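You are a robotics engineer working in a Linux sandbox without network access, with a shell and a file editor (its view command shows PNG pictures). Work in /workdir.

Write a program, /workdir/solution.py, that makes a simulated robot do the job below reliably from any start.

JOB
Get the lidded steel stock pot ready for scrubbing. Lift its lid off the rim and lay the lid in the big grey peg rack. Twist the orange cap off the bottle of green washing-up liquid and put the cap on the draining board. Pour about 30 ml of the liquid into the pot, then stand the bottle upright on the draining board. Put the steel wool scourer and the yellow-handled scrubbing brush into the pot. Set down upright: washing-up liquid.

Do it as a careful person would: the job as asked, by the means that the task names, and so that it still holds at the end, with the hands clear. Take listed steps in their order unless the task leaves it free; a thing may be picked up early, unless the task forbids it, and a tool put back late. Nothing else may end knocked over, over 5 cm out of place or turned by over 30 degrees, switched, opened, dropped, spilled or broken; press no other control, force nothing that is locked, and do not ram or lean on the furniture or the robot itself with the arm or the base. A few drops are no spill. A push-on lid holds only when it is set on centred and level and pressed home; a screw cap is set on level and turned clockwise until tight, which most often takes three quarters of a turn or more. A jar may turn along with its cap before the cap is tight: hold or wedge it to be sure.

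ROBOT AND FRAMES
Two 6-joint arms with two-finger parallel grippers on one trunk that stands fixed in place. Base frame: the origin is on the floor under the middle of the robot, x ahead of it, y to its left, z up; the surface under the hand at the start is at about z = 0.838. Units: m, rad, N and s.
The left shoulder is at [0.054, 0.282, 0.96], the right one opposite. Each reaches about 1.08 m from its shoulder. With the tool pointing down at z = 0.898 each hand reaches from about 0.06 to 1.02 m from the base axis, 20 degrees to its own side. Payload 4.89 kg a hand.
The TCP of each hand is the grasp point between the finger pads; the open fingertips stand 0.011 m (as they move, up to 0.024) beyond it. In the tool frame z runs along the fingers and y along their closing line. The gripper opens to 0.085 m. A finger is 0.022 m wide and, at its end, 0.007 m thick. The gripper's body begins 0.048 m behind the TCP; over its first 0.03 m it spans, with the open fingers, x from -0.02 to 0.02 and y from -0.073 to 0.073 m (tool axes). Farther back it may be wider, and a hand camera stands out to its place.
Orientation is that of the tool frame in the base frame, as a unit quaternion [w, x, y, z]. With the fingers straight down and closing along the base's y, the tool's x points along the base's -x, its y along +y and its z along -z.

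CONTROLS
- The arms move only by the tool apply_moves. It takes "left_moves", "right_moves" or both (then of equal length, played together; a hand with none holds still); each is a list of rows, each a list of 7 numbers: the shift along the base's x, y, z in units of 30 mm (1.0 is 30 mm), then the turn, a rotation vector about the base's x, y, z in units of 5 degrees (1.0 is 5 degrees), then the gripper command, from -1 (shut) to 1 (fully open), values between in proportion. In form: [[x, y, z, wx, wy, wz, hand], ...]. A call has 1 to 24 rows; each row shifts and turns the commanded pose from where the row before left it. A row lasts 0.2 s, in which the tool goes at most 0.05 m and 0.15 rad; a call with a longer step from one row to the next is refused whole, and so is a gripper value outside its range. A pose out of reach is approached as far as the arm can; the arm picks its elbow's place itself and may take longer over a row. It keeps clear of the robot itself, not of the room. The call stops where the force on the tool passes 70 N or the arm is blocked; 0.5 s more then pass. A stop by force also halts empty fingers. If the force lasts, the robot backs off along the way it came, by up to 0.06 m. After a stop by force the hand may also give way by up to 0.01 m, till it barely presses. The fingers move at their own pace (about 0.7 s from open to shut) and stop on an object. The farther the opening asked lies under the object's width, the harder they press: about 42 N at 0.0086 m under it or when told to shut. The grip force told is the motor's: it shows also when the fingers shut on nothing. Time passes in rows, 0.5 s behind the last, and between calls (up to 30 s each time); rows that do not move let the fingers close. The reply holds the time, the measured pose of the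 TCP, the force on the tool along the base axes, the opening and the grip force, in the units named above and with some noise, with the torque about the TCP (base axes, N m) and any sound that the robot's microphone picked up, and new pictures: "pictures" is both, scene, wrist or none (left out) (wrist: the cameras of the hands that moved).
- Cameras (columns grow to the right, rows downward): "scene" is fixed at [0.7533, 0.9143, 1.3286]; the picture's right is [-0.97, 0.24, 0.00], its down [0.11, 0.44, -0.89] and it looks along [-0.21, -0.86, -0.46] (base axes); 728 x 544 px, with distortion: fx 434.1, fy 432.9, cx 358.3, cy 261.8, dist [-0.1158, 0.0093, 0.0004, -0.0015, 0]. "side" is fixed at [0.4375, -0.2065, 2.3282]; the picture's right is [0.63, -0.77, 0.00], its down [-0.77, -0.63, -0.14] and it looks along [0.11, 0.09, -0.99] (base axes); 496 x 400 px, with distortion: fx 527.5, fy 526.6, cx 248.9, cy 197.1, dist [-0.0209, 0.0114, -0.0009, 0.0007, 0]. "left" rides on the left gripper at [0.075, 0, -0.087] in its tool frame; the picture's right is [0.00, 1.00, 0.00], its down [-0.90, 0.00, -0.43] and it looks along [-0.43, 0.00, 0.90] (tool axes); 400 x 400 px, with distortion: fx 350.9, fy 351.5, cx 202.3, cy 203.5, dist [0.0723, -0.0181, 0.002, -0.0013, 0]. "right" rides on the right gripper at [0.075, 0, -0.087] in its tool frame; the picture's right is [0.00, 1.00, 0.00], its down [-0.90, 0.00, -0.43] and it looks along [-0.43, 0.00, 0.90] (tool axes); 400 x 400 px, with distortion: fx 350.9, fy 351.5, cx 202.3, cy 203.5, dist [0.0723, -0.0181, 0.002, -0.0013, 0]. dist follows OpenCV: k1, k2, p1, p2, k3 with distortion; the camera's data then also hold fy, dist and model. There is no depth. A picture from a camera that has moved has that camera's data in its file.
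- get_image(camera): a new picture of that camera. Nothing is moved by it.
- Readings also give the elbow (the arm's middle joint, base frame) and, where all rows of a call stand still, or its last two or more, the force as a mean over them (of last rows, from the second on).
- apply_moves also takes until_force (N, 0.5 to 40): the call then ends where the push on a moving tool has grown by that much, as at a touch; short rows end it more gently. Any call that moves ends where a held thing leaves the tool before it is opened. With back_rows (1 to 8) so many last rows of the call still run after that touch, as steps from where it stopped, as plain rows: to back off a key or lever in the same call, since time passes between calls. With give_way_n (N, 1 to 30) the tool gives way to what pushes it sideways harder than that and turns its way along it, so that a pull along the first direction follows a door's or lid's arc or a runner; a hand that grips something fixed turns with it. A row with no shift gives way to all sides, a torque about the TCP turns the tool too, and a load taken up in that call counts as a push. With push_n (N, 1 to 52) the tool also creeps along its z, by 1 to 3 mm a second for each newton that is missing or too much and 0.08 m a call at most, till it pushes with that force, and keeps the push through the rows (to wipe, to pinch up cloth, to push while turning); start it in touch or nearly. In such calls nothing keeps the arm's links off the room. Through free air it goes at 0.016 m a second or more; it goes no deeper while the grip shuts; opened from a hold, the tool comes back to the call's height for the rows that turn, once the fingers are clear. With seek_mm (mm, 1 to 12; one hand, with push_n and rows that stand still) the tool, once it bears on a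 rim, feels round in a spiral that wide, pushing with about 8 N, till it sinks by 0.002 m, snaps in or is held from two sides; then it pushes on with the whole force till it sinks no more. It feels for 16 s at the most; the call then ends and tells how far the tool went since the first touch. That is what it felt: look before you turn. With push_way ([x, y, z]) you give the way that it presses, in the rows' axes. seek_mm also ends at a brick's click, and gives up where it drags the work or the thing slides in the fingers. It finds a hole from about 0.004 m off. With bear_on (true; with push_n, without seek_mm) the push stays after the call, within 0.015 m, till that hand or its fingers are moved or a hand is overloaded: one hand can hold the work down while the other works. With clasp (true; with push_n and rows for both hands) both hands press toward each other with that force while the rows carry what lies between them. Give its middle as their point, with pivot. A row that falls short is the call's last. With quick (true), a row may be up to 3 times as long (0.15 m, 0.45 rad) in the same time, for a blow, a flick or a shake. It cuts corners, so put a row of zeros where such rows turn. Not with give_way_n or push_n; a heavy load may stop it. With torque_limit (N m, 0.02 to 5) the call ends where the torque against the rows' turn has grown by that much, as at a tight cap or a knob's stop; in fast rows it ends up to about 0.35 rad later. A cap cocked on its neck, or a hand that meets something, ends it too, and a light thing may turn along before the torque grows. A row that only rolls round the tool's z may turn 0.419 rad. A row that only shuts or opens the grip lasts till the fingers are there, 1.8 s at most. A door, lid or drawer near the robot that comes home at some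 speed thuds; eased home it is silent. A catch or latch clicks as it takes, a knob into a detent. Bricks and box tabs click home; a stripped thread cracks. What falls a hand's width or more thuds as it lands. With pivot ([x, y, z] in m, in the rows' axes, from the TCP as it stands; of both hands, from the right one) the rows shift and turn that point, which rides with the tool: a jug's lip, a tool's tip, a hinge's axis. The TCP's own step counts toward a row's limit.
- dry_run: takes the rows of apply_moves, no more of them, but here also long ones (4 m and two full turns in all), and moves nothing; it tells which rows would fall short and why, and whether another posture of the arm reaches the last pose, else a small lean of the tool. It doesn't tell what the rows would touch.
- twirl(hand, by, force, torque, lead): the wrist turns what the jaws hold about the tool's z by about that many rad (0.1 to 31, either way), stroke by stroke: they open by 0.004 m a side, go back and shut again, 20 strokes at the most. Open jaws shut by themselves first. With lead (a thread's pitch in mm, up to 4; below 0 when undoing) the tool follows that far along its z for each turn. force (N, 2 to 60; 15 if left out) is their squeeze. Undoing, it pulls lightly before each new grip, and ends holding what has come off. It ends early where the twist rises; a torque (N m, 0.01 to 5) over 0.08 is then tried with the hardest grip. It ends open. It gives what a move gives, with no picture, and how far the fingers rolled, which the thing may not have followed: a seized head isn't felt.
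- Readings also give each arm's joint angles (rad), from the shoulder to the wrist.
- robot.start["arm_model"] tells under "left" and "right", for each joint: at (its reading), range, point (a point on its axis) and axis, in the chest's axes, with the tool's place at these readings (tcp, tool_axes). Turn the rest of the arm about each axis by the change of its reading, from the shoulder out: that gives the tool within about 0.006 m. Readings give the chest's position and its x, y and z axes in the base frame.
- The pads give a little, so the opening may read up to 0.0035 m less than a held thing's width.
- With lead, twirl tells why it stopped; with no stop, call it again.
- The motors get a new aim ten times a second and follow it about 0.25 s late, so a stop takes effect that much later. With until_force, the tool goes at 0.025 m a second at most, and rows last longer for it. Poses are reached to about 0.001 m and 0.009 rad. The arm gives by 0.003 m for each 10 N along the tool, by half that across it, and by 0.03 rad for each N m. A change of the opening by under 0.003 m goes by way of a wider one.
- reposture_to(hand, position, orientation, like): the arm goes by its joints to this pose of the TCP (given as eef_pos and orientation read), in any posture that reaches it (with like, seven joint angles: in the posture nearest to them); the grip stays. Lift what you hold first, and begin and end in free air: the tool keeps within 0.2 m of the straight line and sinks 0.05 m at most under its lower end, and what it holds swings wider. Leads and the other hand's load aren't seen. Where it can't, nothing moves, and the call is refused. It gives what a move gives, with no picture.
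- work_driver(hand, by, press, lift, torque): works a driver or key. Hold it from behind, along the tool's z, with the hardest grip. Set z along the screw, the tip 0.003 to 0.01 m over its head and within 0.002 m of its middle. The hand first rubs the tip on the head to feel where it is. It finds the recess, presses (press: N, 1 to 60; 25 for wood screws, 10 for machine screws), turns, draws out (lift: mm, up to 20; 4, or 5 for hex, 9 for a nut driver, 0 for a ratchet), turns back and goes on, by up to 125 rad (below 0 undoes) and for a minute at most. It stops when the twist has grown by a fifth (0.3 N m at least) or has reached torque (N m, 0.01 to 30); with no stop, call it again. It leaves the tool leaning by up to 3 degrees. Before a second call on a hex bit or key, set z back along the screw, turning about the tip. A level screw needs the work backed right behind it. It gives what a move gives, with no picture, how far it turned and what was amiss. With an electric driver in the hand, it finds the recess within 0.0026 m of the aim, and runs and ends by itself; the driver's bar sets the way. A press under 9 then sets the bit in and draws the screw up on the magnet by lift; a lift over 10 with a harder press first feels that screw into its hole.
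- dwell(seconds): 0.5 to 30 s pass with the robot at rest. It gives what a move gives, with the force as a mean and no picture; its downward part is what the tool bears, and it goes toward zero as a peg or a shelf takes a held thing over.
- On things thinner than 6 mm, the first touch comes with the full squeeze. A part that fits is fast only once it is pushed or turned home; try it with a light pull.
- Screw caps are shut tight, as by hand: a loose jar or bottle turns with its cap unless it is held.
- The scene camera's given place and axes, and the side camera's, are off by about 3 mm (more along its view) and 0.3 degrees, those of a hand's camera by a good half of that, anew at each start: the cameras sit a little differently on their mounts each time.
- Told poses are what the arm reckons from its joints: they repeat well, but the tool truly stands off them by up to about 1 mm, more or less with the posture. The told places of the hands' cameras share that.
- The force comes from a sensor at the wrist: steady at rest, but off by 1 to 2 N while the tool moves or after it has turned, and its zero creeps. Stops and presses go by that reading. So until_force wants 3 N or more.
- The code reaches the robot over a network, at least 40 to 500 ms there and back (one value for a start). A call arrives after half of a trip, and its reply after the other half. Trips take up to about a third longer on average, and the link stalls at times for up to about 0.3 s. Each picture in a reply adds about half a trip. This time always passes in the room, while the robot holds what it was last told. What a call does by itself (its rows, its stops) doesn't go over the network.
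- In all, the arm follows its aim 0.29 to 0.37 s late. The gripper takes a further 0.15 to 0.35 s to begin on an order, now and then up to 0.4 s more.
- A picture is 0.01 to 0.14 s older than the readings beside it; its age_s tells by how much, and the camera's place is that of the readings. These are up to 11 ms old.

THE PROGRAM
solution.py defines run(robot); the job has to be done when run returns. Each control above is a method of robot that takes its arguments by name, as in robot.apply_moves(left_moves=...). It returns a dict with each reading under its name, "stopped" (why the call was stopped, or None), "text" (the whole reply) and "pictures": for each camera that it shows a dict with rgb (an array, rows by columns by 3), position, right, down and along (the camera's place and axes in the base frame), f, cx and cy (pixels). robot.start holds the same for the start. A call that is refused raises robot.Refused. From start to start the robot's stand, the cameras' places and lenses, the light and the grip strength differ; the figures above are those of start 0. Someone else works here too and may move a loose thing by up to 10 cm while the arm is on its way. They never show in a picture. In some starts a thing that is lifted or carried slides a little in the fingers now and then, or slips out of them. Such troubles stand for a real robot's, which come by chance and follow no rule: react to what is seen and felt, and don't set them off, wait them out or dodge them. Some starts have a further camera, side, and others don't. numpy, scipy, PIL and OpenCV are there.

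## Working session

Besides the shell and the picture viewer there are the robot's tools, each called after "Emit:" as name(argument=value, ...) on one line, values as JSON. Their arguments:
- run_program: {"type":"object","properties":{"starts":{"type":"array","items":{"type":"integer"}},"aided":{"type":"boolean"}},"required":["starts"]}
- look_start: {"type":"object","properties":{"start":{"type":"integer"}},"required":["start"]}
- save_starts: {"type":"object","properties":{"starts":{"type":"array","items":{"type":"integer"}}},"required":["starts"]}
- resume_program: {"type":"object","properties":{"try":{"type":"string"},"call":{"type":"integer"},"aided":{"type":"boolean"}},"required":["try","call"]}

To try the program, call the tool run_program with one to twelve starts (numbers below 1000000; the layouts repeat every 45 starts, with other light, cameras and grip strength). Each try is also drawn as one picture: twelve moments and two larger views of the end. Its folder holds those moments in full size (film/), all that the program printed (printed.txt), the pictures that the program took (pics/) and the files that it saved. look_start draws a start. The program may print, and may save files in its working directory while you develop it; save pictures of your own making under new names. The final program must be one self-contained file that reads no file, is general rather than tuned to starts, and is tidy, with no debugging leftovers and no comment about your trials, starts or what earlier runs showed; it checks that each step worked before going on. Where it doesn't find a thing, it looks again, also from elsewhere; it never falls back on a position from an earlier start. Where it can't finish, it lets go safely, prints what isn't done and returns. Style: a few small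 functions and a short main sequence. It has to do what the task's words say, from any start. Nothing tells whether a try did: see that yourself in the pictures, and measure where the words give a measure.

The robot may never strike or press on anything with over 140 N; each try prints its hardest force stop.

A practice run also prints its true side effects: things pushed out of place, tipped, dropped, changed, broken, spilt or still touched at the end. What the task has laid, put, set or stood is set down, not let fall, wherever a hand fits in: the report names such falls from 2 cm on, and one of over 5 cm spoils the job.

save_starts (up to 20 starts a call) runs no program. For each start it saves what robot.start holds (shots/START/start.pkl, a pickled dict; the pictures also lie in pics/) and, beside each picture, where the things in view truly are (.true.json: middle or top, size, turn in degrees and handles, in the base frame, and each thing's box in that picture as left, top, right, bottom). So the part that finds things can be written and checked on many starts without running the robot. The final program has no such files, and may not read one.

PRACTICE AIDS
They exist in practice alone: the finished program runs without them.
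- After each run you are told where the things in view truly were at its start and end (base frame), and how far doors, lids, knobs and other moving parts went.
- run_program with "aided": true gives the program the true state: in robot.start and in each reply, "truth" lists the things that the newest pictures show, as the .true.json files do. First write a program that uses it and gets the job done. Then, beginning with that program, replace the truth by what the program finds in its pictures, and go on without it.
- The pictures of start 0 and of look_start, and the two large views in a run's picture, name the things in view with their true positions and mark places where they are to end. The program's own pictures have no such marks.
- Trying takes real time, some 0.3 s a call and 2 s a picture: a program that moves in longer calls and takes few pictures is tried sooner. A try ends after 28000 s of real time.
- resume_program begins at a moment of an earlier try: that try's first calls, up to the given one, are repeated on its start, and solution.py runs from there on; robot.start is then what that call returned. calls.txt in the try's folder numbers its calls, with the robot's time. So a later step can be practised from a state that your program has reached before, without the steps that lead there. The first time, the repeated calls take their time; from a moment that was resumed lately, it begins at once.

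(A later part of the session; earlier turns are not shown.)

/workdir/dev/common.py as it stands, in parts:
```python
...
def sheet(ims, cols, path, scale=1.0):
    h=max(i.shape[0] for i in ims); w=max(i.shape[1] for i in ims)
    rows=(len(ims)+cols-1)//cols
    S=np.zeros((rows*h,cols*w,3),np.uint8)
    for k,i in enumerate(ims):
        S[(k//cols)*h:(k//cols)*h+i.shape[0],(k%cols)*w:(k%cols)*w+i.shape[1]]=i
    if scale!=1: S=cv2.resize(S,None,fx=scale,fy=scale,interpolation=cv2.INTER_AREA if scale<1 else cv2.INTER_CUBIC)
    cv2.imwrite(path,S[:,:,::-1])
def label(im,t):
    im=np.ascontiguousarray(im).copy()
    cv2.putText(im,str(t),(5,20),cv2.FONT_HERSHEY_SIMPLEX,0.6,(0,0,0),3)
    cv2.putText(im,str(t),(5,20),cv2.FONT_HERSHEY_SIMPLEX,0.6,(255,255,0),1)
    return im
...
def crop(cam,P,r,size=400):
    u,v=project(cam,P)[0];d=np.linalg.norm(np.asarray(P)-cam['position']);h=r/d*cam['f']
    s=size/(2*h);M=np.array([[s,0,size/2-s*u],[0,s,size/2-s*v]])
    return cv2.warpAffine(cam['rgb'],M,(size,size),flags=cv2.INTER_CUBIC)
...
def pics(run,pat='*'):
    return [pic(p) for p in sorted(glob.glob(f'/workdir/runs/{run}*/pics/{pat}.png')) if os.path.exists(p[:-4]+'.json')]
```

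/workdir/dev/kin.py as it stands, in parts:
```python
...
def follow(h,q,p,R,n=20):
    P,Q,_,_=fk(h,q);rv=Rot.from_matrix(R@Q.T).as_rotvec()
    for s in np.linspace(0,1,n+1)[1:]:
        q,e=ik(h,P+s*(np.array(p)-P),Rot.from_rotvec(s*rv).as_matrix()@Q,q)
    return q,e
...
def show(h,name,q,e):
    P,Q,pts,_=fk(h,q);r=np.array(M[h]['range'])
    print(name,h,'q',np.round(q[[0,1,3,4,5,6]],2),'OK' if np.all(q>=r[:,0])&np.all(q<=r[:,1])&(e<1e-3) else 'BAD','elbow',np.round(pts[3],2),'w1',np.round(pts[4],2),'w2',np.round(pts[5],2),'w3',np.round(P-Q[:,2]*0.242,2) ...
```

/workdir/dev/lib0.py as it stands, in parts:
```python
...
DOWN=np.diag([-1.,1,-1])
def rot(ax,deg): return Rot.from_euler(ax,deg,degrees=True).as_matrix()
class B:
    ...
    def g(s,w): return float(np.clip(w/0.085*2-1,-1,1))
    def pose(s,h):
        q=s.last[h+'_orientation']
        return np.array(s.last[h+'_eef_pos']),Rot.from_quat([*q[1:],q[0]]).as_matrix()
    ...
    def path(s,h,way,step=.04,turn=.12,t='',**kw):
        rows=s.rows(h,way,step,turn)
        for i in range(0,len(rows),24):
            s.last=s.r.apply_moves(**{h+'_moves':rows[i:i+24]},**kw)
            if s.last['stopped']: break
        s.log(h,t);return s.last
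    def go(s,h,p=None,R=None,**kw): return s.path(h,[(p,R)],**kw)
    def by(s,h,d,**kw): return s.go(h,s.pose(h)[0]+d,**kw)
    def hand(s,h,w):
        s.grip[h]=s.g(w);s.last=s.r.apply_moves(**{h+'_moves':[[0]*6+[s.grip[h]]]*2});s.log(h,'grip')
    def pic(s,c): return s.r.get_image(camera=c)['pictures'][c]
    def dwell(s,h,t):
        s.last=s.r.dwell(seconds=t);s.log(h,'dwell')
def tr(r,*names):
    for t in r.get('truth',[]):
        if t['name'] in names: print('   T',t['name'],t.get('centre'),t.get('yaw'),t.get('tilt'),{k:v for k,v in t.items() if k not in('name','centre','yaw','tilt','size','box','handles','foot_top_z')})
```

View /workdir/view/crops.png

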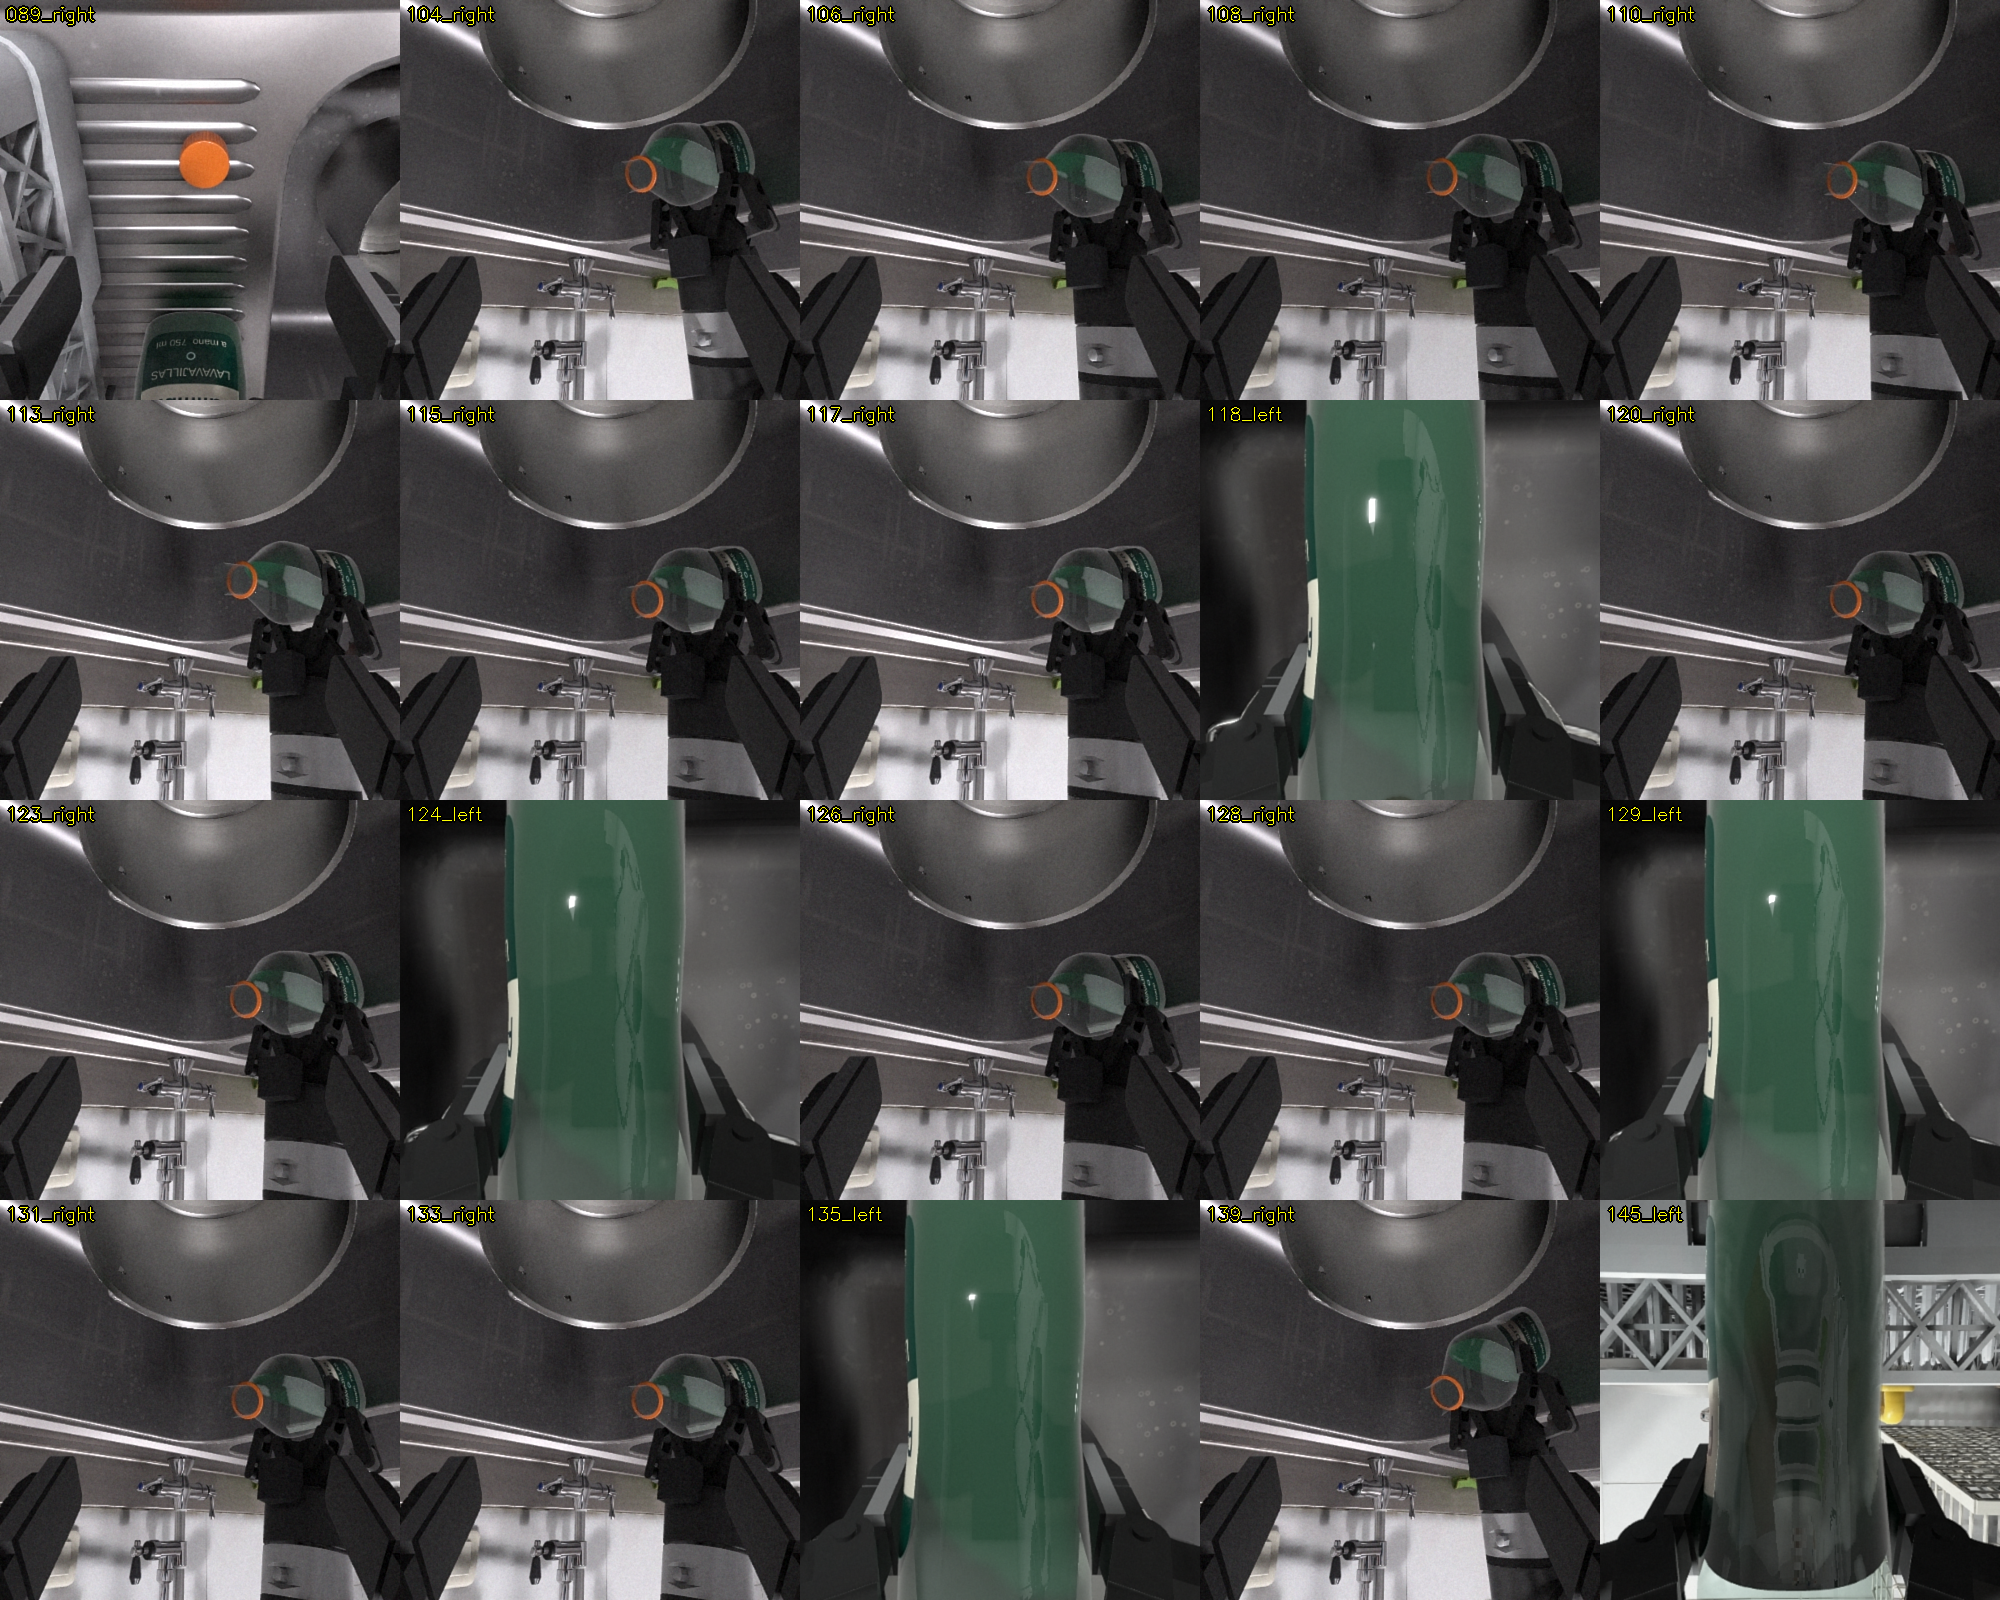

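```bash
cd /workdir; sed -n '60,76p' runs/004_start0/calls.txt; cat > dev/e4.py <<'E'
def run(robot):
    b=B(robot);L,R='left','right'
    S=rot('z',-90)@DOWN;H=rot('x',-70)@S
    b.hand(L,.085);b.go(L,[.63,.016,.922],H);b.hand(L,0);b.pic(L)
    P,Q=b.pose(L);m=Q.T@(np.array([.63,.01,1.081])-P);print('m',m)
    b.by(L,[0,0,.03],step=.01);b.dwell(L,2)
    def at(mouth,t):
        Rr=rot('y',t)@H
        return np.array(mouth)-Rr@m,Rr
    M=[.61,.32,.92]
    b.path(L,[at([.62,.2,1.12],0),at([.61,.32,1.1],15),at([.61,.32,1.05],35),at([.61,.32,1.0],50),at([.61,.32,.95],70),at(M,78)],step=.02,turn=.06)
    b.path(R,[([.45,.05,1.12],S),([.6,.188,.969],rot('x',55)@S)])
    for t in (78,81,83,84,85,86,87,88):
        b.path(L,[at(M,t)],turn=.02,t=t);tr(robot.get_image(camera=R),'washing-up liquid')
        if t>82: b.dwell(L,2);b.pic(R)
    tr(robot.get_image(camera='scene'),'washing-up liquid','stock pot')
    b.path(L,[at(M,78)],turn=.1);b.dwell(L,2);b.pic(R)
    b.path(R,[([.45,.0,1.12],S)])
    b.path(L,[at([.61,.32,.95],70),at([.61,.32,1.0],50),at([.61,.32,1.05],35),at([.61,.32,1.1],15),at([.62,.2,1.12],0),at([.63,.01,1.101],0)],step=.02,turn=.06)
    b.dwell(L,2);b.by(L,[0,0,-.04],until_force=5);b.hand(L,.085)
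    b.path(L,[([.63,.09,.93],H),([.63,.16,1.0],H)]);tr(robot.get_image(camera=L),'washing-up liquid')
    b.path(L,[([.63,.25,1.05],S),([.6,.32,.95],rot('y',15)@DOWN)]);b.pic(L)
E
cat dev/lib0.py dev/e4.py > solution.py; cd dev; python3 -c "
from kin import *
S=rot('z',-90)@DOWN;H=rot('x',-70)@S
m=H.T@np.array([0,-.006,.16])
for dy in (0,0.1):
  def at(mouth,t):
        Rr=rot('y',t)@H
        return np.array(mouth)-Rr@m,Rr
  h='left';q=np.array(M[h]['at'])
  for p,R in [([.63,.2,1.1],S),([.63,.016,.92],H),at([.62,.2,1.12],0),at([.61,.32,1.1],15),at([.61,.32,1.05],35),at([.61,.32,1.0],50),at([.61,.32,.95],70),at([.61,.32,.92],78),at([.61,.32,.92],90)]:
    q,e=follow(h,q,np.array(p)+[0,dy,0],R);show(h,np.round(p,2),q,e)
  h='right';q=np.array(M[h]['at'])
  for p,R in [([.45,.05,1.12],S),([.6,.188,.969],rot('x',55)@S)]:
    q,e=follow(h,q,np.array(p)+[0,dy,0],R);show(h,np.round(p,2),q,e)
"
```

```text
60 112.4 s twirl
61 114.2 s apply_moves
62 119.8 s apply_moves
63 121.5 s apply_moves
64 121.7 s get_image
65 124.1 s apply_moves
66 125.7 s apply_moves
67 127.2 s apply_moves
68 128.8 s apply_moves
69 129.0 s get_image
70 131.0 s apply_moves
71 133.7 s dwell
72 135.3 s apply_moves
73 137.9 s dwell
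74 138.1 s get_image
75 143.9 s apply_moves
76 146.7 s apply_moves
[0.63 0.2  1.1 ] left q [ 0.15  0.25  1.4   1.65  1.57 -1.42] OK elbow [0.16 0.4  1.37] w1 [0.55 0.34 1.34] w2 [0.53 0.21 1.34] w3 [0.63 0.2  1.34] cam [0.63 0.28 1.19]
[0.63 0.02 0.92] left q [ 0.07  0.64  1.88  2.72  0.36 -1.36] OK elbow [0.31 0.39 1.3 ] w1 [0.54 0.38 0.98] w2 [0.53 0.25 0.98] w3 [0.63 0.24 1.  ] cam [0.63 0.12 0.88]
[0.62 0.21 0.96] left q [-0.27  0.39  1.88  1.64  0.44 -2.24] OK elbow [0.22 0.46 1.35] w1 [0.51 0.53 1.1 ] w2 [0.54 0.41 1.1 ] w3 [0.62 0.43 1.04] cam [0.62 0.31 0.92]
[0.57 0.33 0.95] left q [-0.49  0.4   1.83  1.22  0.67 -2.4 ] OK elbow [0.21 0.49 1.35] w1 [0.48 0.64 1.11] w2 [0.54 0.53 1.11] w3 [0.59 0.55 1.03] cam [0.56 0.43 0.91]
[0.52 0.33 0.92] left q [-0.52  0.43  1.89  1.17  0.77 -2.19] OK elbow [0.22 0.5  1.35] w1 [0.47 0.64 1.08] w2 [0.53 0.53 1.08] w3 [0.57 0.55 0.99] cam [0.49 0.43 0.89]
[0.49 0.33 0.9 ] left q [-0.53  0.48  1.92  1.14  0.83 -2.03] OK elbow [0.23 0.51 1.34] w1 [0.46 0.65 1.05] w2 [0.53 0.54 1.05] w3 [0.55 0.55 0.95] cam [0.46 0.43 0.87]
[0.46 0.33 0.9 ] left q [-0.55  0.53  1.93  1.04  0.88 -1.8 ] OK elbow [0.25 0.53 1.33] w1 [0.46 0.65 1.02] w2 [0.52 0.55 1.02] w3 [0.54 0.55 0.92] cam [0.42 0.43 0.88]
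[0.45 0.33 0.89] left q [-0.55  0.57  1.93  1.02  0.89 -1.71] OK elbow [0.26 0.53 1.32] w1 [0.46 0.66 1.  ] w2 [0.53 0.55 1.  ] w3 [0.53 0.55 0.9 ] cam [0.41 0.43 0.88]
[0.45 0.33 0.92] left q [-0.55  0.55  1.9   0.88  0.9  -1.57] OK elbow [0.25 0.53 1.32] w1 [0.47 0.66 1.02] w2 [0.53 0.55 1.02] w3 [0.53 0.55 0.92] cam [0.41 0.43 0.92]
[0.45 0.05 1.12] right q [0.66 0.25 1.35 1.6  1.57 2.23] OK elbow [ 0.14 -0.35  1.37] w1 [ 0.45 -0.11  1.36] w2 [ 0.37 -0.01  1.36] w3 [0.45 0.05 1.36] cam [0.45 0.12 1.21]
[0.6  0.19 0.97] right q [0.45 0.68 1.54 2.77 0.74 2.27] OK elbow [ 0.3  -0.3   1.29] w1 [ 0.58 -0.16  1.06] w2 [ 0.52 -0.05  1.06] w3 [ 0.6  -0.01  1.11] cam [0.6  0.16 1.08]
[0.63 0.2  1.1 ] left q [-0.02  0.18  1.48  1.66  1.57 -1.6 ] OK elbow [0.14 0.41 1.38] w1 [0.53 0.42 1.34] w2 [0.53 0.3  1.34] w3 [0.63 0.3  1.34] cam [0.63 0.38 1.19]
[0.63 0.02 0.92] left q [-0.1   0.52  1.92  2.17  0.36 -1.86] OK elbow [0.27 0.43 1.33] w1 [0.52 0.46 1.03] w2 [0.53 0.33 1.03] w3 [0.63 0.34 1.  ] cam [0.63 0.22 0.88]
[0.62 0.21 0.96] left q [-0.44  0.42  1.78  1.34  0.55 -2.51] OK elbow [0.22 0.49 1.35] w1 [0.51 0.62 1.12] w2 [0.56 0.51 1.12] w3 [0.62 0.53 1.04] cam [0.62 0.41 0.92]
[0.57 0.33 0.95] left q [-0.65  0.48  1.7   1.08  0.8  -2.52] OK elbow [0.22 0.53 1.34] w1 [0.48 0.73 1.11] w2 [0.55 0.63 1.11] w3 [0.59 0.65 1.03] cam [0.56 0.53 0.91]
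[0.52 0.33 0.92] left q [-0.68  0.5   1.77  1.06  0.91 -2.27] OK elbow [0.22 0.54 1.33] w1 [0.46 0.73 1.08] w2 [0.54 0.63 1.08] w3 [0.57 0.65 0.99] cam [0.49 0.53 0.89]
[0.49 0.33 0.9 ] left q [-0.69  0.55  1.8   1.05  0.98 -2.09] OK elbow [0.24 0.56 1.32] w1 [0.45 0.73 1.05] w2 [0.53 0.64 1.05] w3 [0.55 0.65 0.95] cam [0.46 0.53 0.87]
[0.46 0.33 0.9 ] left q [-0.71  0.59  1.81  0.97  1.04 -1.83] OK elbow [0.24 0.57 1.31] w1 [0.44 0.74 1.02] w2 [0.53 0.64 1.02] w3 [0.54 0.65 0.92] cam [0.42 0.53 0.88]
[0.45 0.33 0.89] left q [-0.71  0.63  1.81  0.95  1.06 -1.73] OK elbow [0.25 0.58 1.3 ] w1 [0.45 0.74 1.  ] w2 [0.53 0.65 1.  ] w3 [0.53 0.65 0.9 ] cam [0.41 0.53 0.88]
[0.45 0.33 0.92] left q [-0.72  0.61  1.78  0.83  1.06 -1.57] OK elbow [0.25 0.57 1.31] w1 [0.45 0.75 1.02] w2 [0.53 0.65 1.02] w3 [0.53 0.65 0.92] cam [0.41 0.53 0.92]
[0.45 0.05 1.12] right q [0.78 0.45 1.07 1.52 1.57 2.35] OK elbow [ 0.19 -0.28  1.34] w1 [ 0.47 -0.01  1.36] w2 [0.38 0.08 1.36] w3 [0.45 0.15 1.36] cam [0.45 0.22 1.21]
[0.6  0.19 0.97] right q [0.58 0.83 1.27 2.77 0.81 2.42] OK elbow [ 0.32 -0.24  1.25] w1 [ 0.6  -0.06  1.05] w2 [0.53 0.05 1.05] w3 [0.6  0.09 1.11] cam [0.6  0.26 1.08]
```

```bash
cd /workdir; sed -i 's/M=\[.61,.32,.92\]/M=[.61,.32,.95]/; s/at(\[.61,.32,.95\],70)/at([.61,.32,.985],70)/; s/at(\[.61,.32,1.0\],50)/at([.61,.32,1.05],50)/; s/at(\[.61,.32,1.05\],35)/at([.61,.32,1.09],35)/; s/\[.6,.188,.969\]/[.6,.188,1.0]/' dev/e4.py; cat dev/lib0.py dev/e4.py > solution.py
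```

```text
(no output)
```

Emit:
resume_program(try="004_start0", call=71, aided=true)

```text
start 0: the program ran to its end; ended at 218 s after 52 calls; force stops 0; side effects: none; picture: runs/005_start0/film.png
truly, at the start (base frame, m): stock pot lid middle [0.596, 0.313, 0.768], turned -90.0 degrees; grey peg rack top [0.634, -0.316, 0.852], turned -90.0 degrees; washing-up liquid middle [0.63, 0.01, 0.96], turned -90.0 degrees; stock pot middle [0.604, 0.317, 0.65], turned 0.0 degrees; draining board top [0.64, -0.25, 0.84], turned -90.0 degrees; steel wool scourer middle [0.8, 0.01, 0.854], turned 0.0 degrees; scrubbing brush middle [0.76, -0.417, 0.967], turned -90.0 degrees; lid middle [0.63, 0.01, 1.071], turned -90.0 degrees
truly, at the end (base frame, m): stock pot lid middle [0.551, -0.229, 0.955], turned -90.0 degrees; washing-up liquid middle [0.63, 0.01, 0.96], turned -90.0 degrees; stock pot middle [0.604, 0.317, 0.65], turned 0.0 degrees; steel wool scourer middle [0.8, 0.01, 0.854], turned 0.0 degrees; stock pot top [0.609, 0.319, 0.559], turned 0.0 degrees; scrubbing brush middle [0.76, -0.417, 0.967], turned -90.0 degrees; lid middle [0.46, 0.02, 0.853], turned 77.0 degrees; swing spout middle [0.927, 0.408, 1.15], turned to 0.0 degrees (shut 0.0, open 125.0); cold tap lever middle [0.967, 0.517, 0.91], turned to 100.0 degrees (shut 0.0, open 100.0); spout tap lever middle [0.978, 0.509, 1.037], turned to 0.0 degrees (shut 0.0, open 100.0); worn yellow sponge middle [0.982, 0.126, 0.862]; grey peg rack middle [0.634, -0.316, 0.891], turned -90.0 degrees
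truly, parts that move: swing spout turns from 0 (shut) to 125 (open) degrees: 0 at the start, 0 to 0 on the way, 0 at the end; cold tap lever turns from 0 (shut) to 100 (open) degrees: 100 at the start, 100 to 100 on the way, 100 at the end; spout tap lever turns from 0 (shut) to 100 (open) degrees: 0 at the start, 0 to 0 on the way, 0 at the end; soap button slides from 0 (shut) to 12 (open) mm: -0 at the start, -0 to -0 on the way, -0 at the end
9336] F [1.5, -2.9, -7.7] M [-0.38, 0.16, -0.29] gap 0.0533 41.8  
   T washing-up liquid [0.49, 0.32, 0.938] -90.0 84 {}
168.9 dwell left [0.4518, 0.3254, 0.9335] F [1.1, -3.0, -8.1] M [-0.43, 0.15, -0.26] gap 0.0533 41.7  
170.4 85 left [0.4512, 0.3257, 0.937] F [1.5, -3.1, -8.5] M [-0.47, 0.17, -0.33] gap 0.0533 42.4  
   T washing-up liquid [0.49, 0.32, 0.94] -90.0 85 {}
173.3 dwell left [0.4511, 0.3256, 0.937] F [1.5, -3.2, -8.3] M [-0.46, 0.18, -0.32] gap 0.0533 41.1  
174.8 86 left [0.4515, 0.3259, 0.9388] F [1.7, -3.1, -7.9] M [-0.42, 0.15, -0.34] gap 0.0533 41.8  
   T washing-up liquid [0.49, 0.32, 0.941] -90.0 86 {}
177.8 dwell left [0.4515, 0.326, 0.9388] F [1.7, -2.9, -7.7] M [-0.38, 0.15, -0.34] gap 0.0533 41.7  
179.1 87 left [0.4514, 0.3263, 0.942] F [1.7, -3.5, -8.1] M [-0.44, 0.17, -0.37] gap 0.0533 41.8  
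   T washing-up liquid [0.49, 0.32, 0.944] -90.0 87 {}
182.0 dwell left [0.4513, 0.3262, 0.942] F [1.8, -3.2, -7.8] M [-0.39, 0.16, -0.36] gap 0.0533 41.5  
183.3 88 left [0.45, 0.3253, 0.9444] F [1.7, -3.6, -7.8] M [-0.39, 0.14, -0.37] gap 0.0533 41.4  
   T washing-up liquid [0.489, 0.319, 0.946] -90.0 88 {}
186.3 dwell left [0.4501, 0.3253, 0.9443] F [1.7, -3.3, -7.8] M [-0.39, 0.14, -0.34] gap 0.0533 41.4  
   T washing-up liquid [0.489, 0.319, 0.946] -90.0 88 {}
   T stock pot [0.604, 0.317, 0.65] 0.0 3 {}
   T stock pot None 0.0 None {'top': [0.609, 0.319, 0.559]}
188.0  left [0.4547, 0.3253, 0.917] F [1.5, -2.9, -7.4] M [-0.31, 0.14, -0.3] gap 0.0533 41.7  
190.7 dwell left [0.4547, 0.3253, 0.9171] F [1.4, -2.4, -7.3] M [-0.29, 0.14, -0.26] gap 0.0533 41.6  
193.5  right [0.45, -0.0007, 1.1196] F [-2.3, 3.7, -1.5] M [-0.48, -0.23, -0.01] gap 0.0853 0.0  
202.7  left [0.6287, 0.0156, 0.9421] F [0.1, 0.7, -4.9] M [-0.03, 0.01, -0.03] gap 0.0533 41.9  
205.3 dwell left [0.629, 0.0159, 0.9424] F [0.0, 0.3, -5.2] M [-0.05, 0.01, 0.0] gap 0.0533 42.1  
207.3  left [0.6295, 0.0162, 0.9218] F [-0.1, -0.4, -3.6] M [0.18, -0.01, 0.03] gap 0.0533 42.1 stopped in row 2 (left hand): the force on the tool changed by as much as was asked; the commanded pose now lies on the row's line, as far along as the tool got 
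209.1 grip left [0.6295, 0.0162, 0.9218] F [0.1, 0.0, 0.5] M [0.06, 0.0, -0.01] gap 0.085 0.2  
210.9  left [0.6295, 0.1602, 1.0] F [-0.1, -0.4, -0.6] M [-0.03, -0.03, 0.0] gap 0.085 0.0  
   T washing-up liquid [0.63, 0.01, 0.96] -90.0 0 {}
217.7  left [0.5999, 0.3196, 0.9506] F [-3.6, -3.7, 3.2] M [0.51, -0.6, -0.1] gap 0.085 0.1
```

```bash
cd /workdir; cd dev; python3 -c "
from common import *
A=pics('005');P=[p for p in A if p['rgb'].shape[1]==400]
sheet([label(p['rgb'],p['name']) for p in P]+[crop([p for p in A if 'scene' in p['name']][-1],[.55,.32,.8],.3)],5,'../view/crops.png')"
```

```text
(no output)
```

View /workdir/view/crops.png

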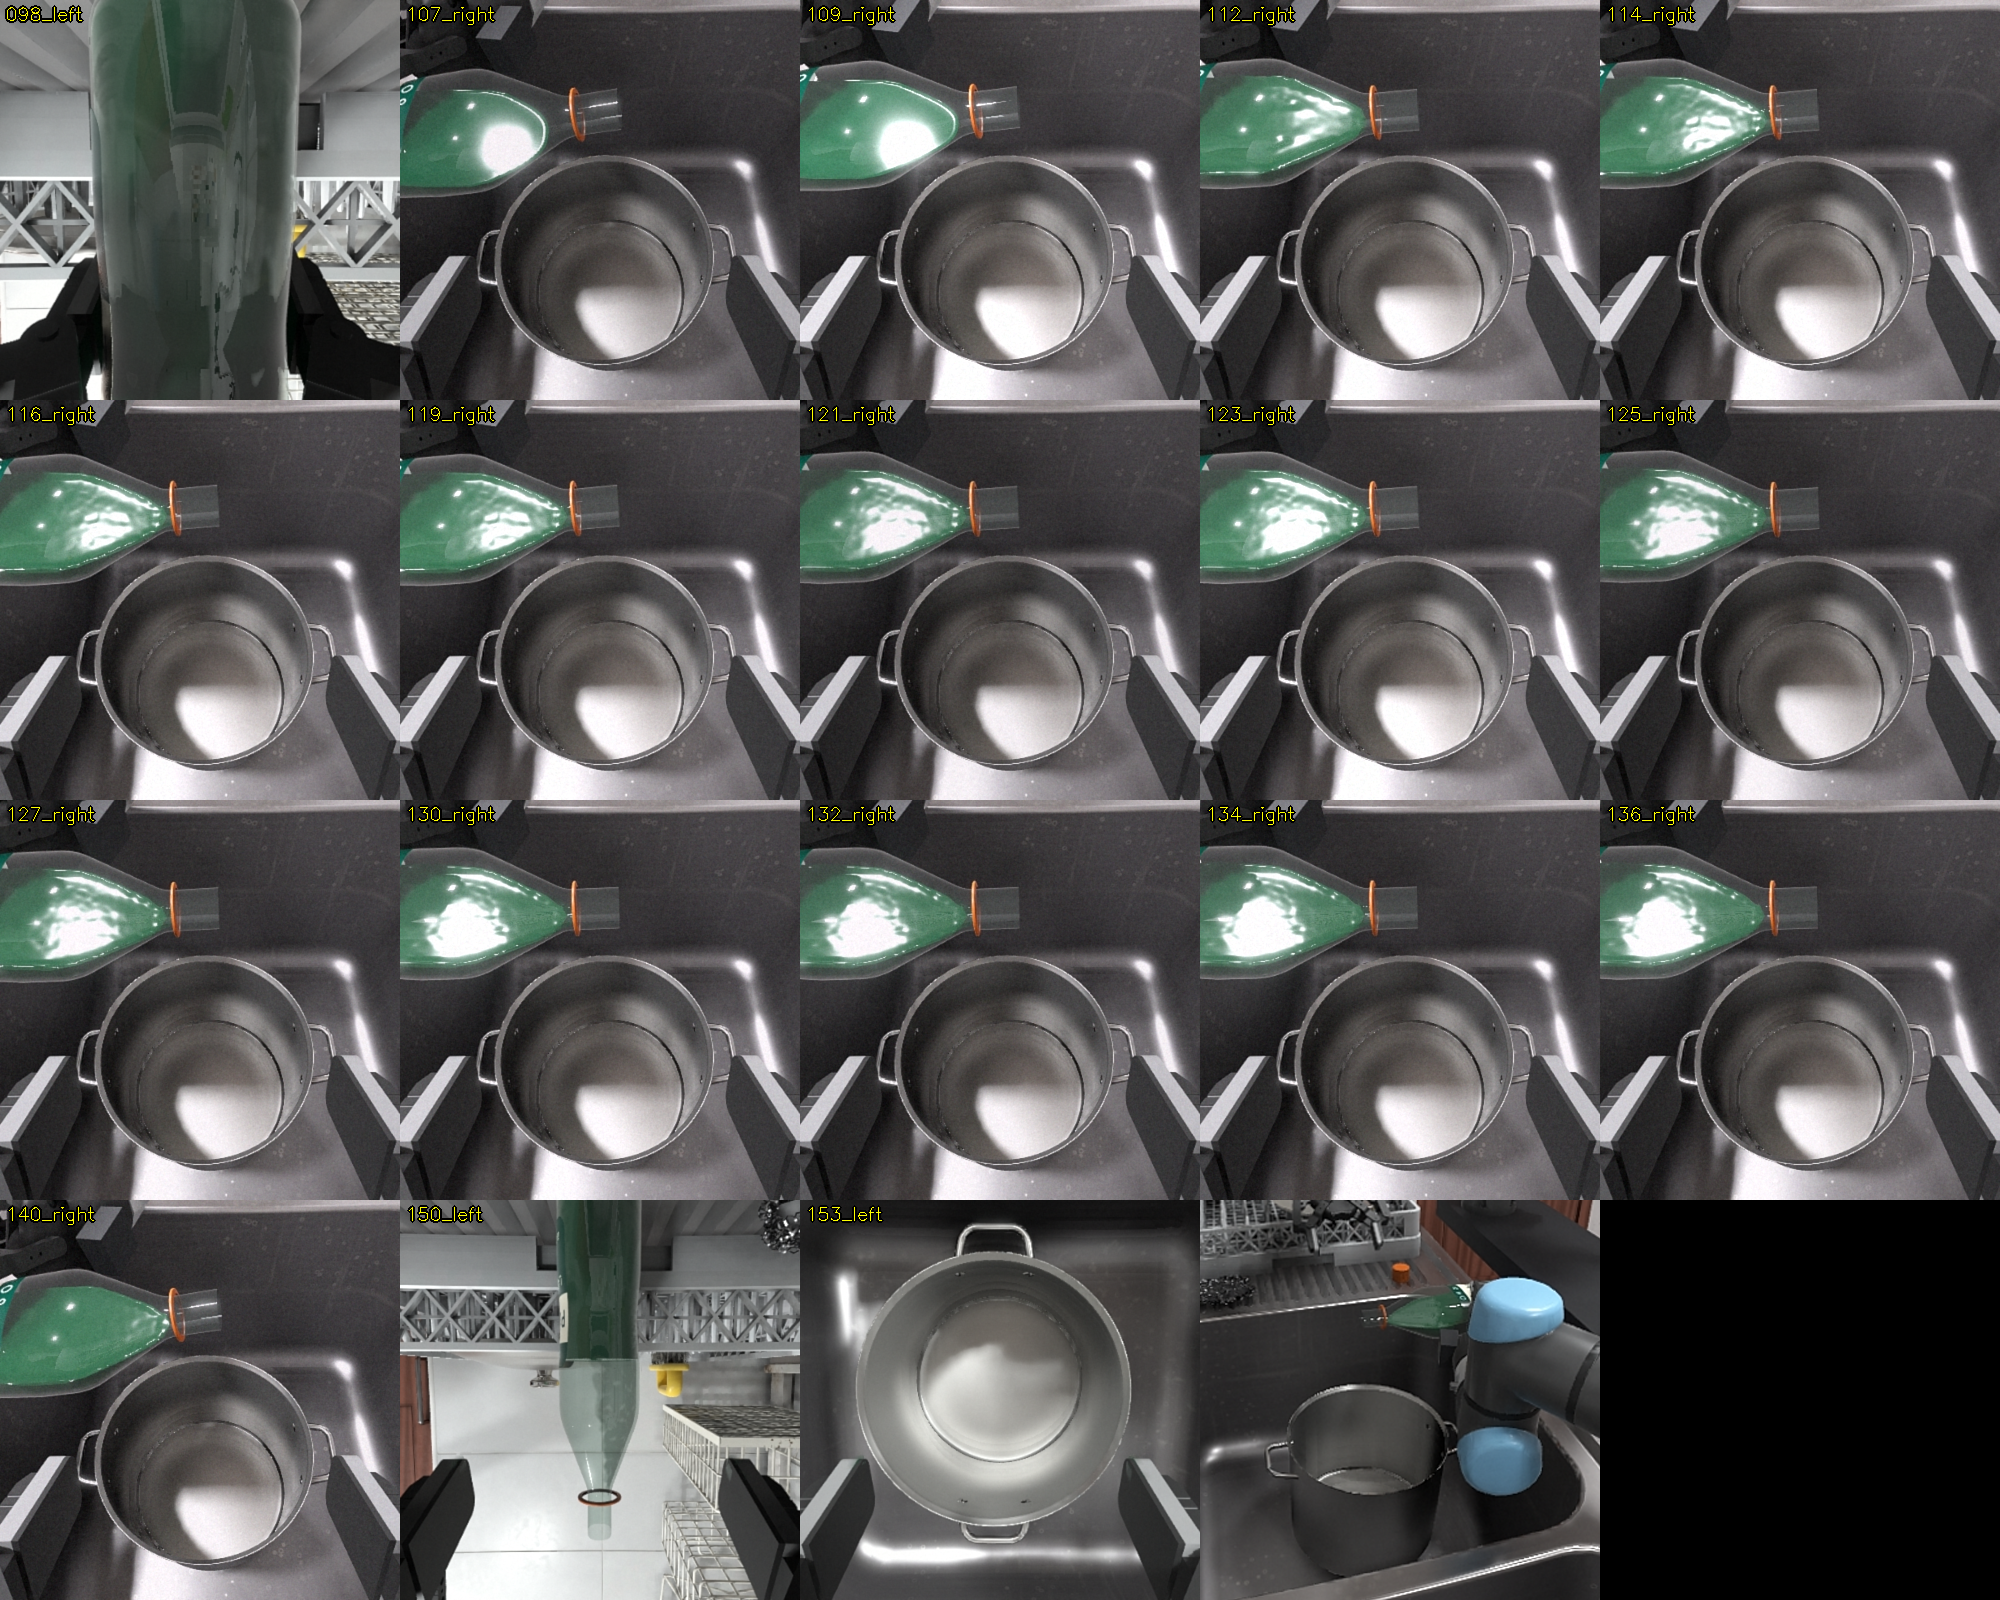

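```bash
cd /workdir; grep -n "18[0-9]\.[0-9] s" runs/005_start0/calls.txt; cat > dev/e5.py <<'E'
def green(p,y0=150):
    a=p['rgb'].astype(int);g=(a[...,1]-np.maximum(a[...,0],a[...,2])>8);return int(g[y0:,190:300].sum())
def run(robot):
    b=B(robot);L,R='left','right'
    S=rot('z',-90)@DOWN;H=rot('x',-70)@S
    m=H.T@np.array([0,-.006,.159])
    def at(mouth,t):
        Rr=rot('y',t)@H
        return np.array(mouth)-Rr@m,Rr
    M=[.61,.32,.95]
    for t in (90,92,94,96,98,100,103,106,110,115):
        t0=time.time()
        b.path(L,[at(M,t)],turn=.04,t=t);p=b.pic(R);print(green(p),time.time()-t0)
        if green(p)>30: break
    for k in range(5):
        b.dwell(L,.5);p=b.pic(R);print(green(p))
    b.pic('scene')
    b.path(L,[at([.61,.32,.97],72)],turn=.14);b.pic(R);b.dwell(L,1);b.pic(R);b.dwell(L,2);b.pic(R)
    b.path(L,[at([.61,.32,1.05],50),at([.61,.32,1.09],35)],step=.02,turn=.06);b.pic(R)
    b.path(R,[([.45,.0,1.12],S)])
    b.path(L,[at([.61,.32,1.1],15),at([.62,.2,1.12],0),at([.63,.01,1.101],0)],step=.02,turn=.06)
    b.by(L,[0,0,-.04],until_force=5);b.hand(L,.085)
    b.path(L,[([.63,.09,.93],H),([.63,.16,1.0],H)]);tr(robot.get_image(camera=L),'washing-up liquid')
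    b.dwell(L,5);b.pic(L)
    b.path(L,[([.63,.25,1.05],S),([.6,.32,.95],rot('y',15)@DOWN)]);b.pic(L)
E
cat dev/lib0.py dev/e5.py > solution.py
```

```text
103:103 182.0 s dwell
104:104 182.2 s get_image
105:105 183.3 s apply_moves
106:106 183.5 s get_image
107:107 186.3 s dwell
108:108 186.5 s get_image
109:109 186.7 s get_image
110:110 188.0 s apply_moves
```

Emit:
resume_program(try="005_start0", call=105, aided=true)

```text
start 0: the program ran to its end; ended at 229 s after 32 calls; force stops 0; side effects: none; picture: runs/006_start0/film.png
truly, at the start (base frame, m): stock pot lid middle [0.596, 0.313, 0.768], turned -90.0 degrees; grey peg rack top [0.634, -0.316, 0.852], turned -90.0 degrees; washing-up liquid middle [0.63, 0.01, 0.96], turned -90.0 degrees; stock pot middle [0.604, 0.317, 0.65], turned 0.0 degrees; draining board top [0.64, -0.25, 0.84], turned -90.0 degrees; steel wool scourer middle [0.8, 0.01, 0.854], turned 0.0 degrees; scrubbing brush middle [0.76, -0.417, 0.967], turned -90.0 degrees; lid middle [0.63, 0.01, 1.071], turned -90.0 degrees
truly, at the end (base frame, m): stock pot lid middle [0.551, -0.229, 0.955], turned -90.0 degrees; washing-up liquid middle [0.63, 0.013, 0.96], turned -95.0 degrees; stock pot middle [0.604, 0.317, 0.65], turned 0.0 degrees; steel wool scourer middle [0.8, 0.01, 0.854], turned 0.0 degrees; stock pot top [0.609, 0.319, 0.559], turned 0.0 degrees; scrubbing brush middle [0.76, -0.417, 0.967], turned -90.0 degrees; lid middle [0.46, 0.02, 0.853], turned 77.0 degrees; swing spout middle [0.927, 0.408, 1.15], turned to 0.0 degrees (shut 0.0, open 125.0); cold tap lever middle [0.967, 0.517, 0.91], turned to 100.0 degrees (shut 0.0, open 100.0); spout tap lever middle [0.978, 0.509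, 1.037], turned to 0.0 degrees (shut 0.0, open 100.0); worn yellow sponge middle [0.982, 0.126, 0.862]; grey peg rack middle [0.634, -0.316, 0.891], turned -90.0 degrees
truly, parts that move: swing spout turns from 0 (shut) to 125 (open) degrees: 0 at the start, 0 to 0 on the way, 0 at the end; cold tap lever turns from 0 (shut) to 100 (open) degrees: 100 at the start, 100 to 100 on the way, 100 at the end; spout tap lever turns from 0 (shut) to 100 (open) degrees: 0 at the start, 0 to 0 on the way, 0 at the end; soap button slides from 0 (shut) to 12 (open) mm: -0 at the start, -0 to -0 on the way, -0 at the end
184.4 90 left [0.4511, 0.326, 0.9503] F [1.8, -3.4, -7.6] M [-0.38, 0.14, -0.38] gap 0.0533 40.9  
432 6.455798864364624
185.9 dwell left [0.4512, 0.326, 0.9502] F [1.7, -3.5, -7.6] M [-0.39, 0.13, -0.37] gap 0.0533 40.8  
439
187.4 dwell left [0.4512, 0.326, 0.9502] F [1.8, -3.4, -7.7] M [-0.4, 0.13, -0.37] gap 0.0533 41.1  
459
188.8 dwell left [0.4512, 0.326, 0.9502] F [1.7, -3.3, -7.8] M [-0.4, 0.14, -0.36] gap 0.0533 41.3  
436
190.3 dwell left [0.4512, 0.326, 0.9502] F [1.8, -3.3, -8.0] M [-0.43, 0.16, -0.37] gap 0.0533 41.2  
411
191.8 dwell left [0.4512, 0.326, 0.9502] F [1.8, -3.3, -7.8] M [-0.41, 0.15, -0.36] gap 0.0533 40.9  
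428
193.7  left [0.4583, 0.3255, 0.9215] F [1.1, -2.6, -7.0] M [-0.27, 0.04, -0.25] gap 0.0533 41.1  
195.7 dwell left [0.4583, 0.3256, 0.9215] F [1.4, -2.3, -7.5] M [-0.34, 0.07, -0.25] gap 0.0533 40.4  
198.7 dwell left [0.4583, 0.3256, 0.9215] F [1.4, -2.4, -7.5] M [-0.33, 0.07, -0.26] gap 0.0533 40.6  
202.1  left [0.5187, 0.3267, 0.9591] F [0.5, -1.1, -6.5] M [-0.18, -0.01, -0.08] gap 0.0533 40.7  
204.8  right [0.4502, 0.0, 1.1195] F [-2.0, 3.6, -1.8] M [-0.5, -0.21, -0.01] gap 0.0853 0.1  
210.2  left [0.6296, 0.0166, 0.942] F [-0.3, 0.6, -4.9] M [-0.03, 0.0, 0.04] gap 0.0533 41.4  
211.8  left [0.63, 0.016, 0.9308] F [0.4, -0.2, -4.3] M [-0.05, -0.03, -0.03] gap 0.0533 41.2 stopped in row 2 (left hand): the force on the tool changed by as much as was asked; the commanded pose now lies on the row's line, as far along as the tool got 
213.6 grip left [0.63, 0.016, 0.9308] F [0.3, -0.1, 0.0] M [-0.01, 0.01, -0.04] gap 0.0853 0.0  
215.4  left [0.629, 0.1605, 0.9999] F [0.1, -0.2, -0.3] M [-0.03, 0.0, -0.02] gap 0.0853 0.0  
   T washing-up liquid [0.63, 0.013, 0.96] -95.0 0 {}
221.3 dwell left [0.6291, 0.1603, 1.0001] F [0.0, -0.4, -0.3] M [-0.03, -0.01, -0.02] gap 0.0853 0.0  
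228.2  left [0.6016, 0.3206, 0.9504] F [-3.4, -3.8, 2.8] M [0.51, -0.55, -0.12] gap 0.0853 0.0
```

```bash
cd /workdir; cut -c1-150 runs/006*/printed.txt | head -30; cd dev; python3 -c "
from common import *
A=pics('006');P=[p for p in A if p['rgb'].shape[1]==400]
sheet([label(p['rgb'],p['name']) for p in P]+[crop([p for p in A if 'scene' in p['name']][-1],[.55,.32,.8],.3)],5,'../view/crops.png')"
```

```text
184.4 90 left [0.4511, 0.326, 0.9503] F [1.8, -3.4, -7.6] M [-0.38, 0.14, -0.38] gap 0.0533 40.9  
432 6.455798864364624
185.9 dwell left [0.4512, 0.326, 0.9502] F [1.7, -3.5, -7.6] M [-0.39, 0.13, -0.37] gap 0.0533 40.8  
439
187.4 dwell left [0.4512, 0.326, 0.9502] F [1.8, -3.4, -7.7] M [-0.4, 0.13, -0.37] gap 0.0533 41.1  
459
188.8 dwell left [0.4512, 0.326, 0.9502] F [1.7, -3.3, -7.8] M [-0.4, 0.14, -0.36] gap 0.0533 41.3  
436
190.3 dwell left [0.4512, 0.326, 0.9502] F [1.8, -3.3, -8.0] M [-0.43, 0.16, -0.37] gap 0.0533 41.2  
411
191.8 dwell left [0.4512, 0.326, 0.9502] F [1.8, -3.3, -7.8] M [-0.41, 0.15, -0.36] gap 0.0533 40.9  
428
193.7  left [0.4583, 0.3255, 0.9215] F [1.1, -2.6, -7.0] M [-0.27, 0.04, -0.25] gap 0.0533 41.1  
195.7 dwell left [0.4583, 0.3256, 0.9215] F [1.4, -2.3, -7.5] M [-0.34, 0.07, -0.25] gap 0.0533 40.4  
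198.7 dwell left [0.4583, 0.3256, 0.9215] F [1.4, -2.4, -7.5] M [-0.33, 0.07, -0.26] gap 0.0533 40.6  
202.1  left [0.5187, 0.3267, 0.9591] F [0.5, -1.1, -6.5] M [-0.18, -0.01, -0.08] gap 0.0533 40.7  
204.8  right [0.4502, 0.0, 1.1195] F [-2.0, 3.6, -1.8] M [-0.5, -0.21, -0.01] gap 0.0853 0.1  
210.2  left [0.6296, 0.0166, 0.942] F [-0.3, 0.6, -4.9] M [-0.03, 0.0, 0.04] gap 0.0533 41.4  
211.8  left [0.63, 0.016, 0.9308] F [0.4, -0.2, -4.3] M [-0.05, -0.03, -0.03] gap 0.0533 41.2 stopped in row 2 (left hand): the force on the tool chan
213.6 grip left [0.63, 0.016, 0.9308] F [0.3, -0.1, 0.0] M [-0.01, 0.01, -0.04] gap 0.0853 0.0  
215.4  left [0.629, 0.1605, 0.9999] F [0.1, -0.2, -0.3] M [-0.03, 0.0, -0.02] gap 0.0853 0.0  
   T washing-up liquid [0.63, 0.013, 0.96] -95.0 0 {}
221.3 dwell left [0.6291, 0.1603, 1.0001] F [0.0, -0.4, -0.3] M [-0.03, -0.01, -0.02] gap 0.0853 0.0  
228.2  left [0.6016, 0.3206, 0.9504] F [-3.4, -3.8, 2.8] M [0.51, -0.55, -0.12] gap 0.0853 0.0  
```

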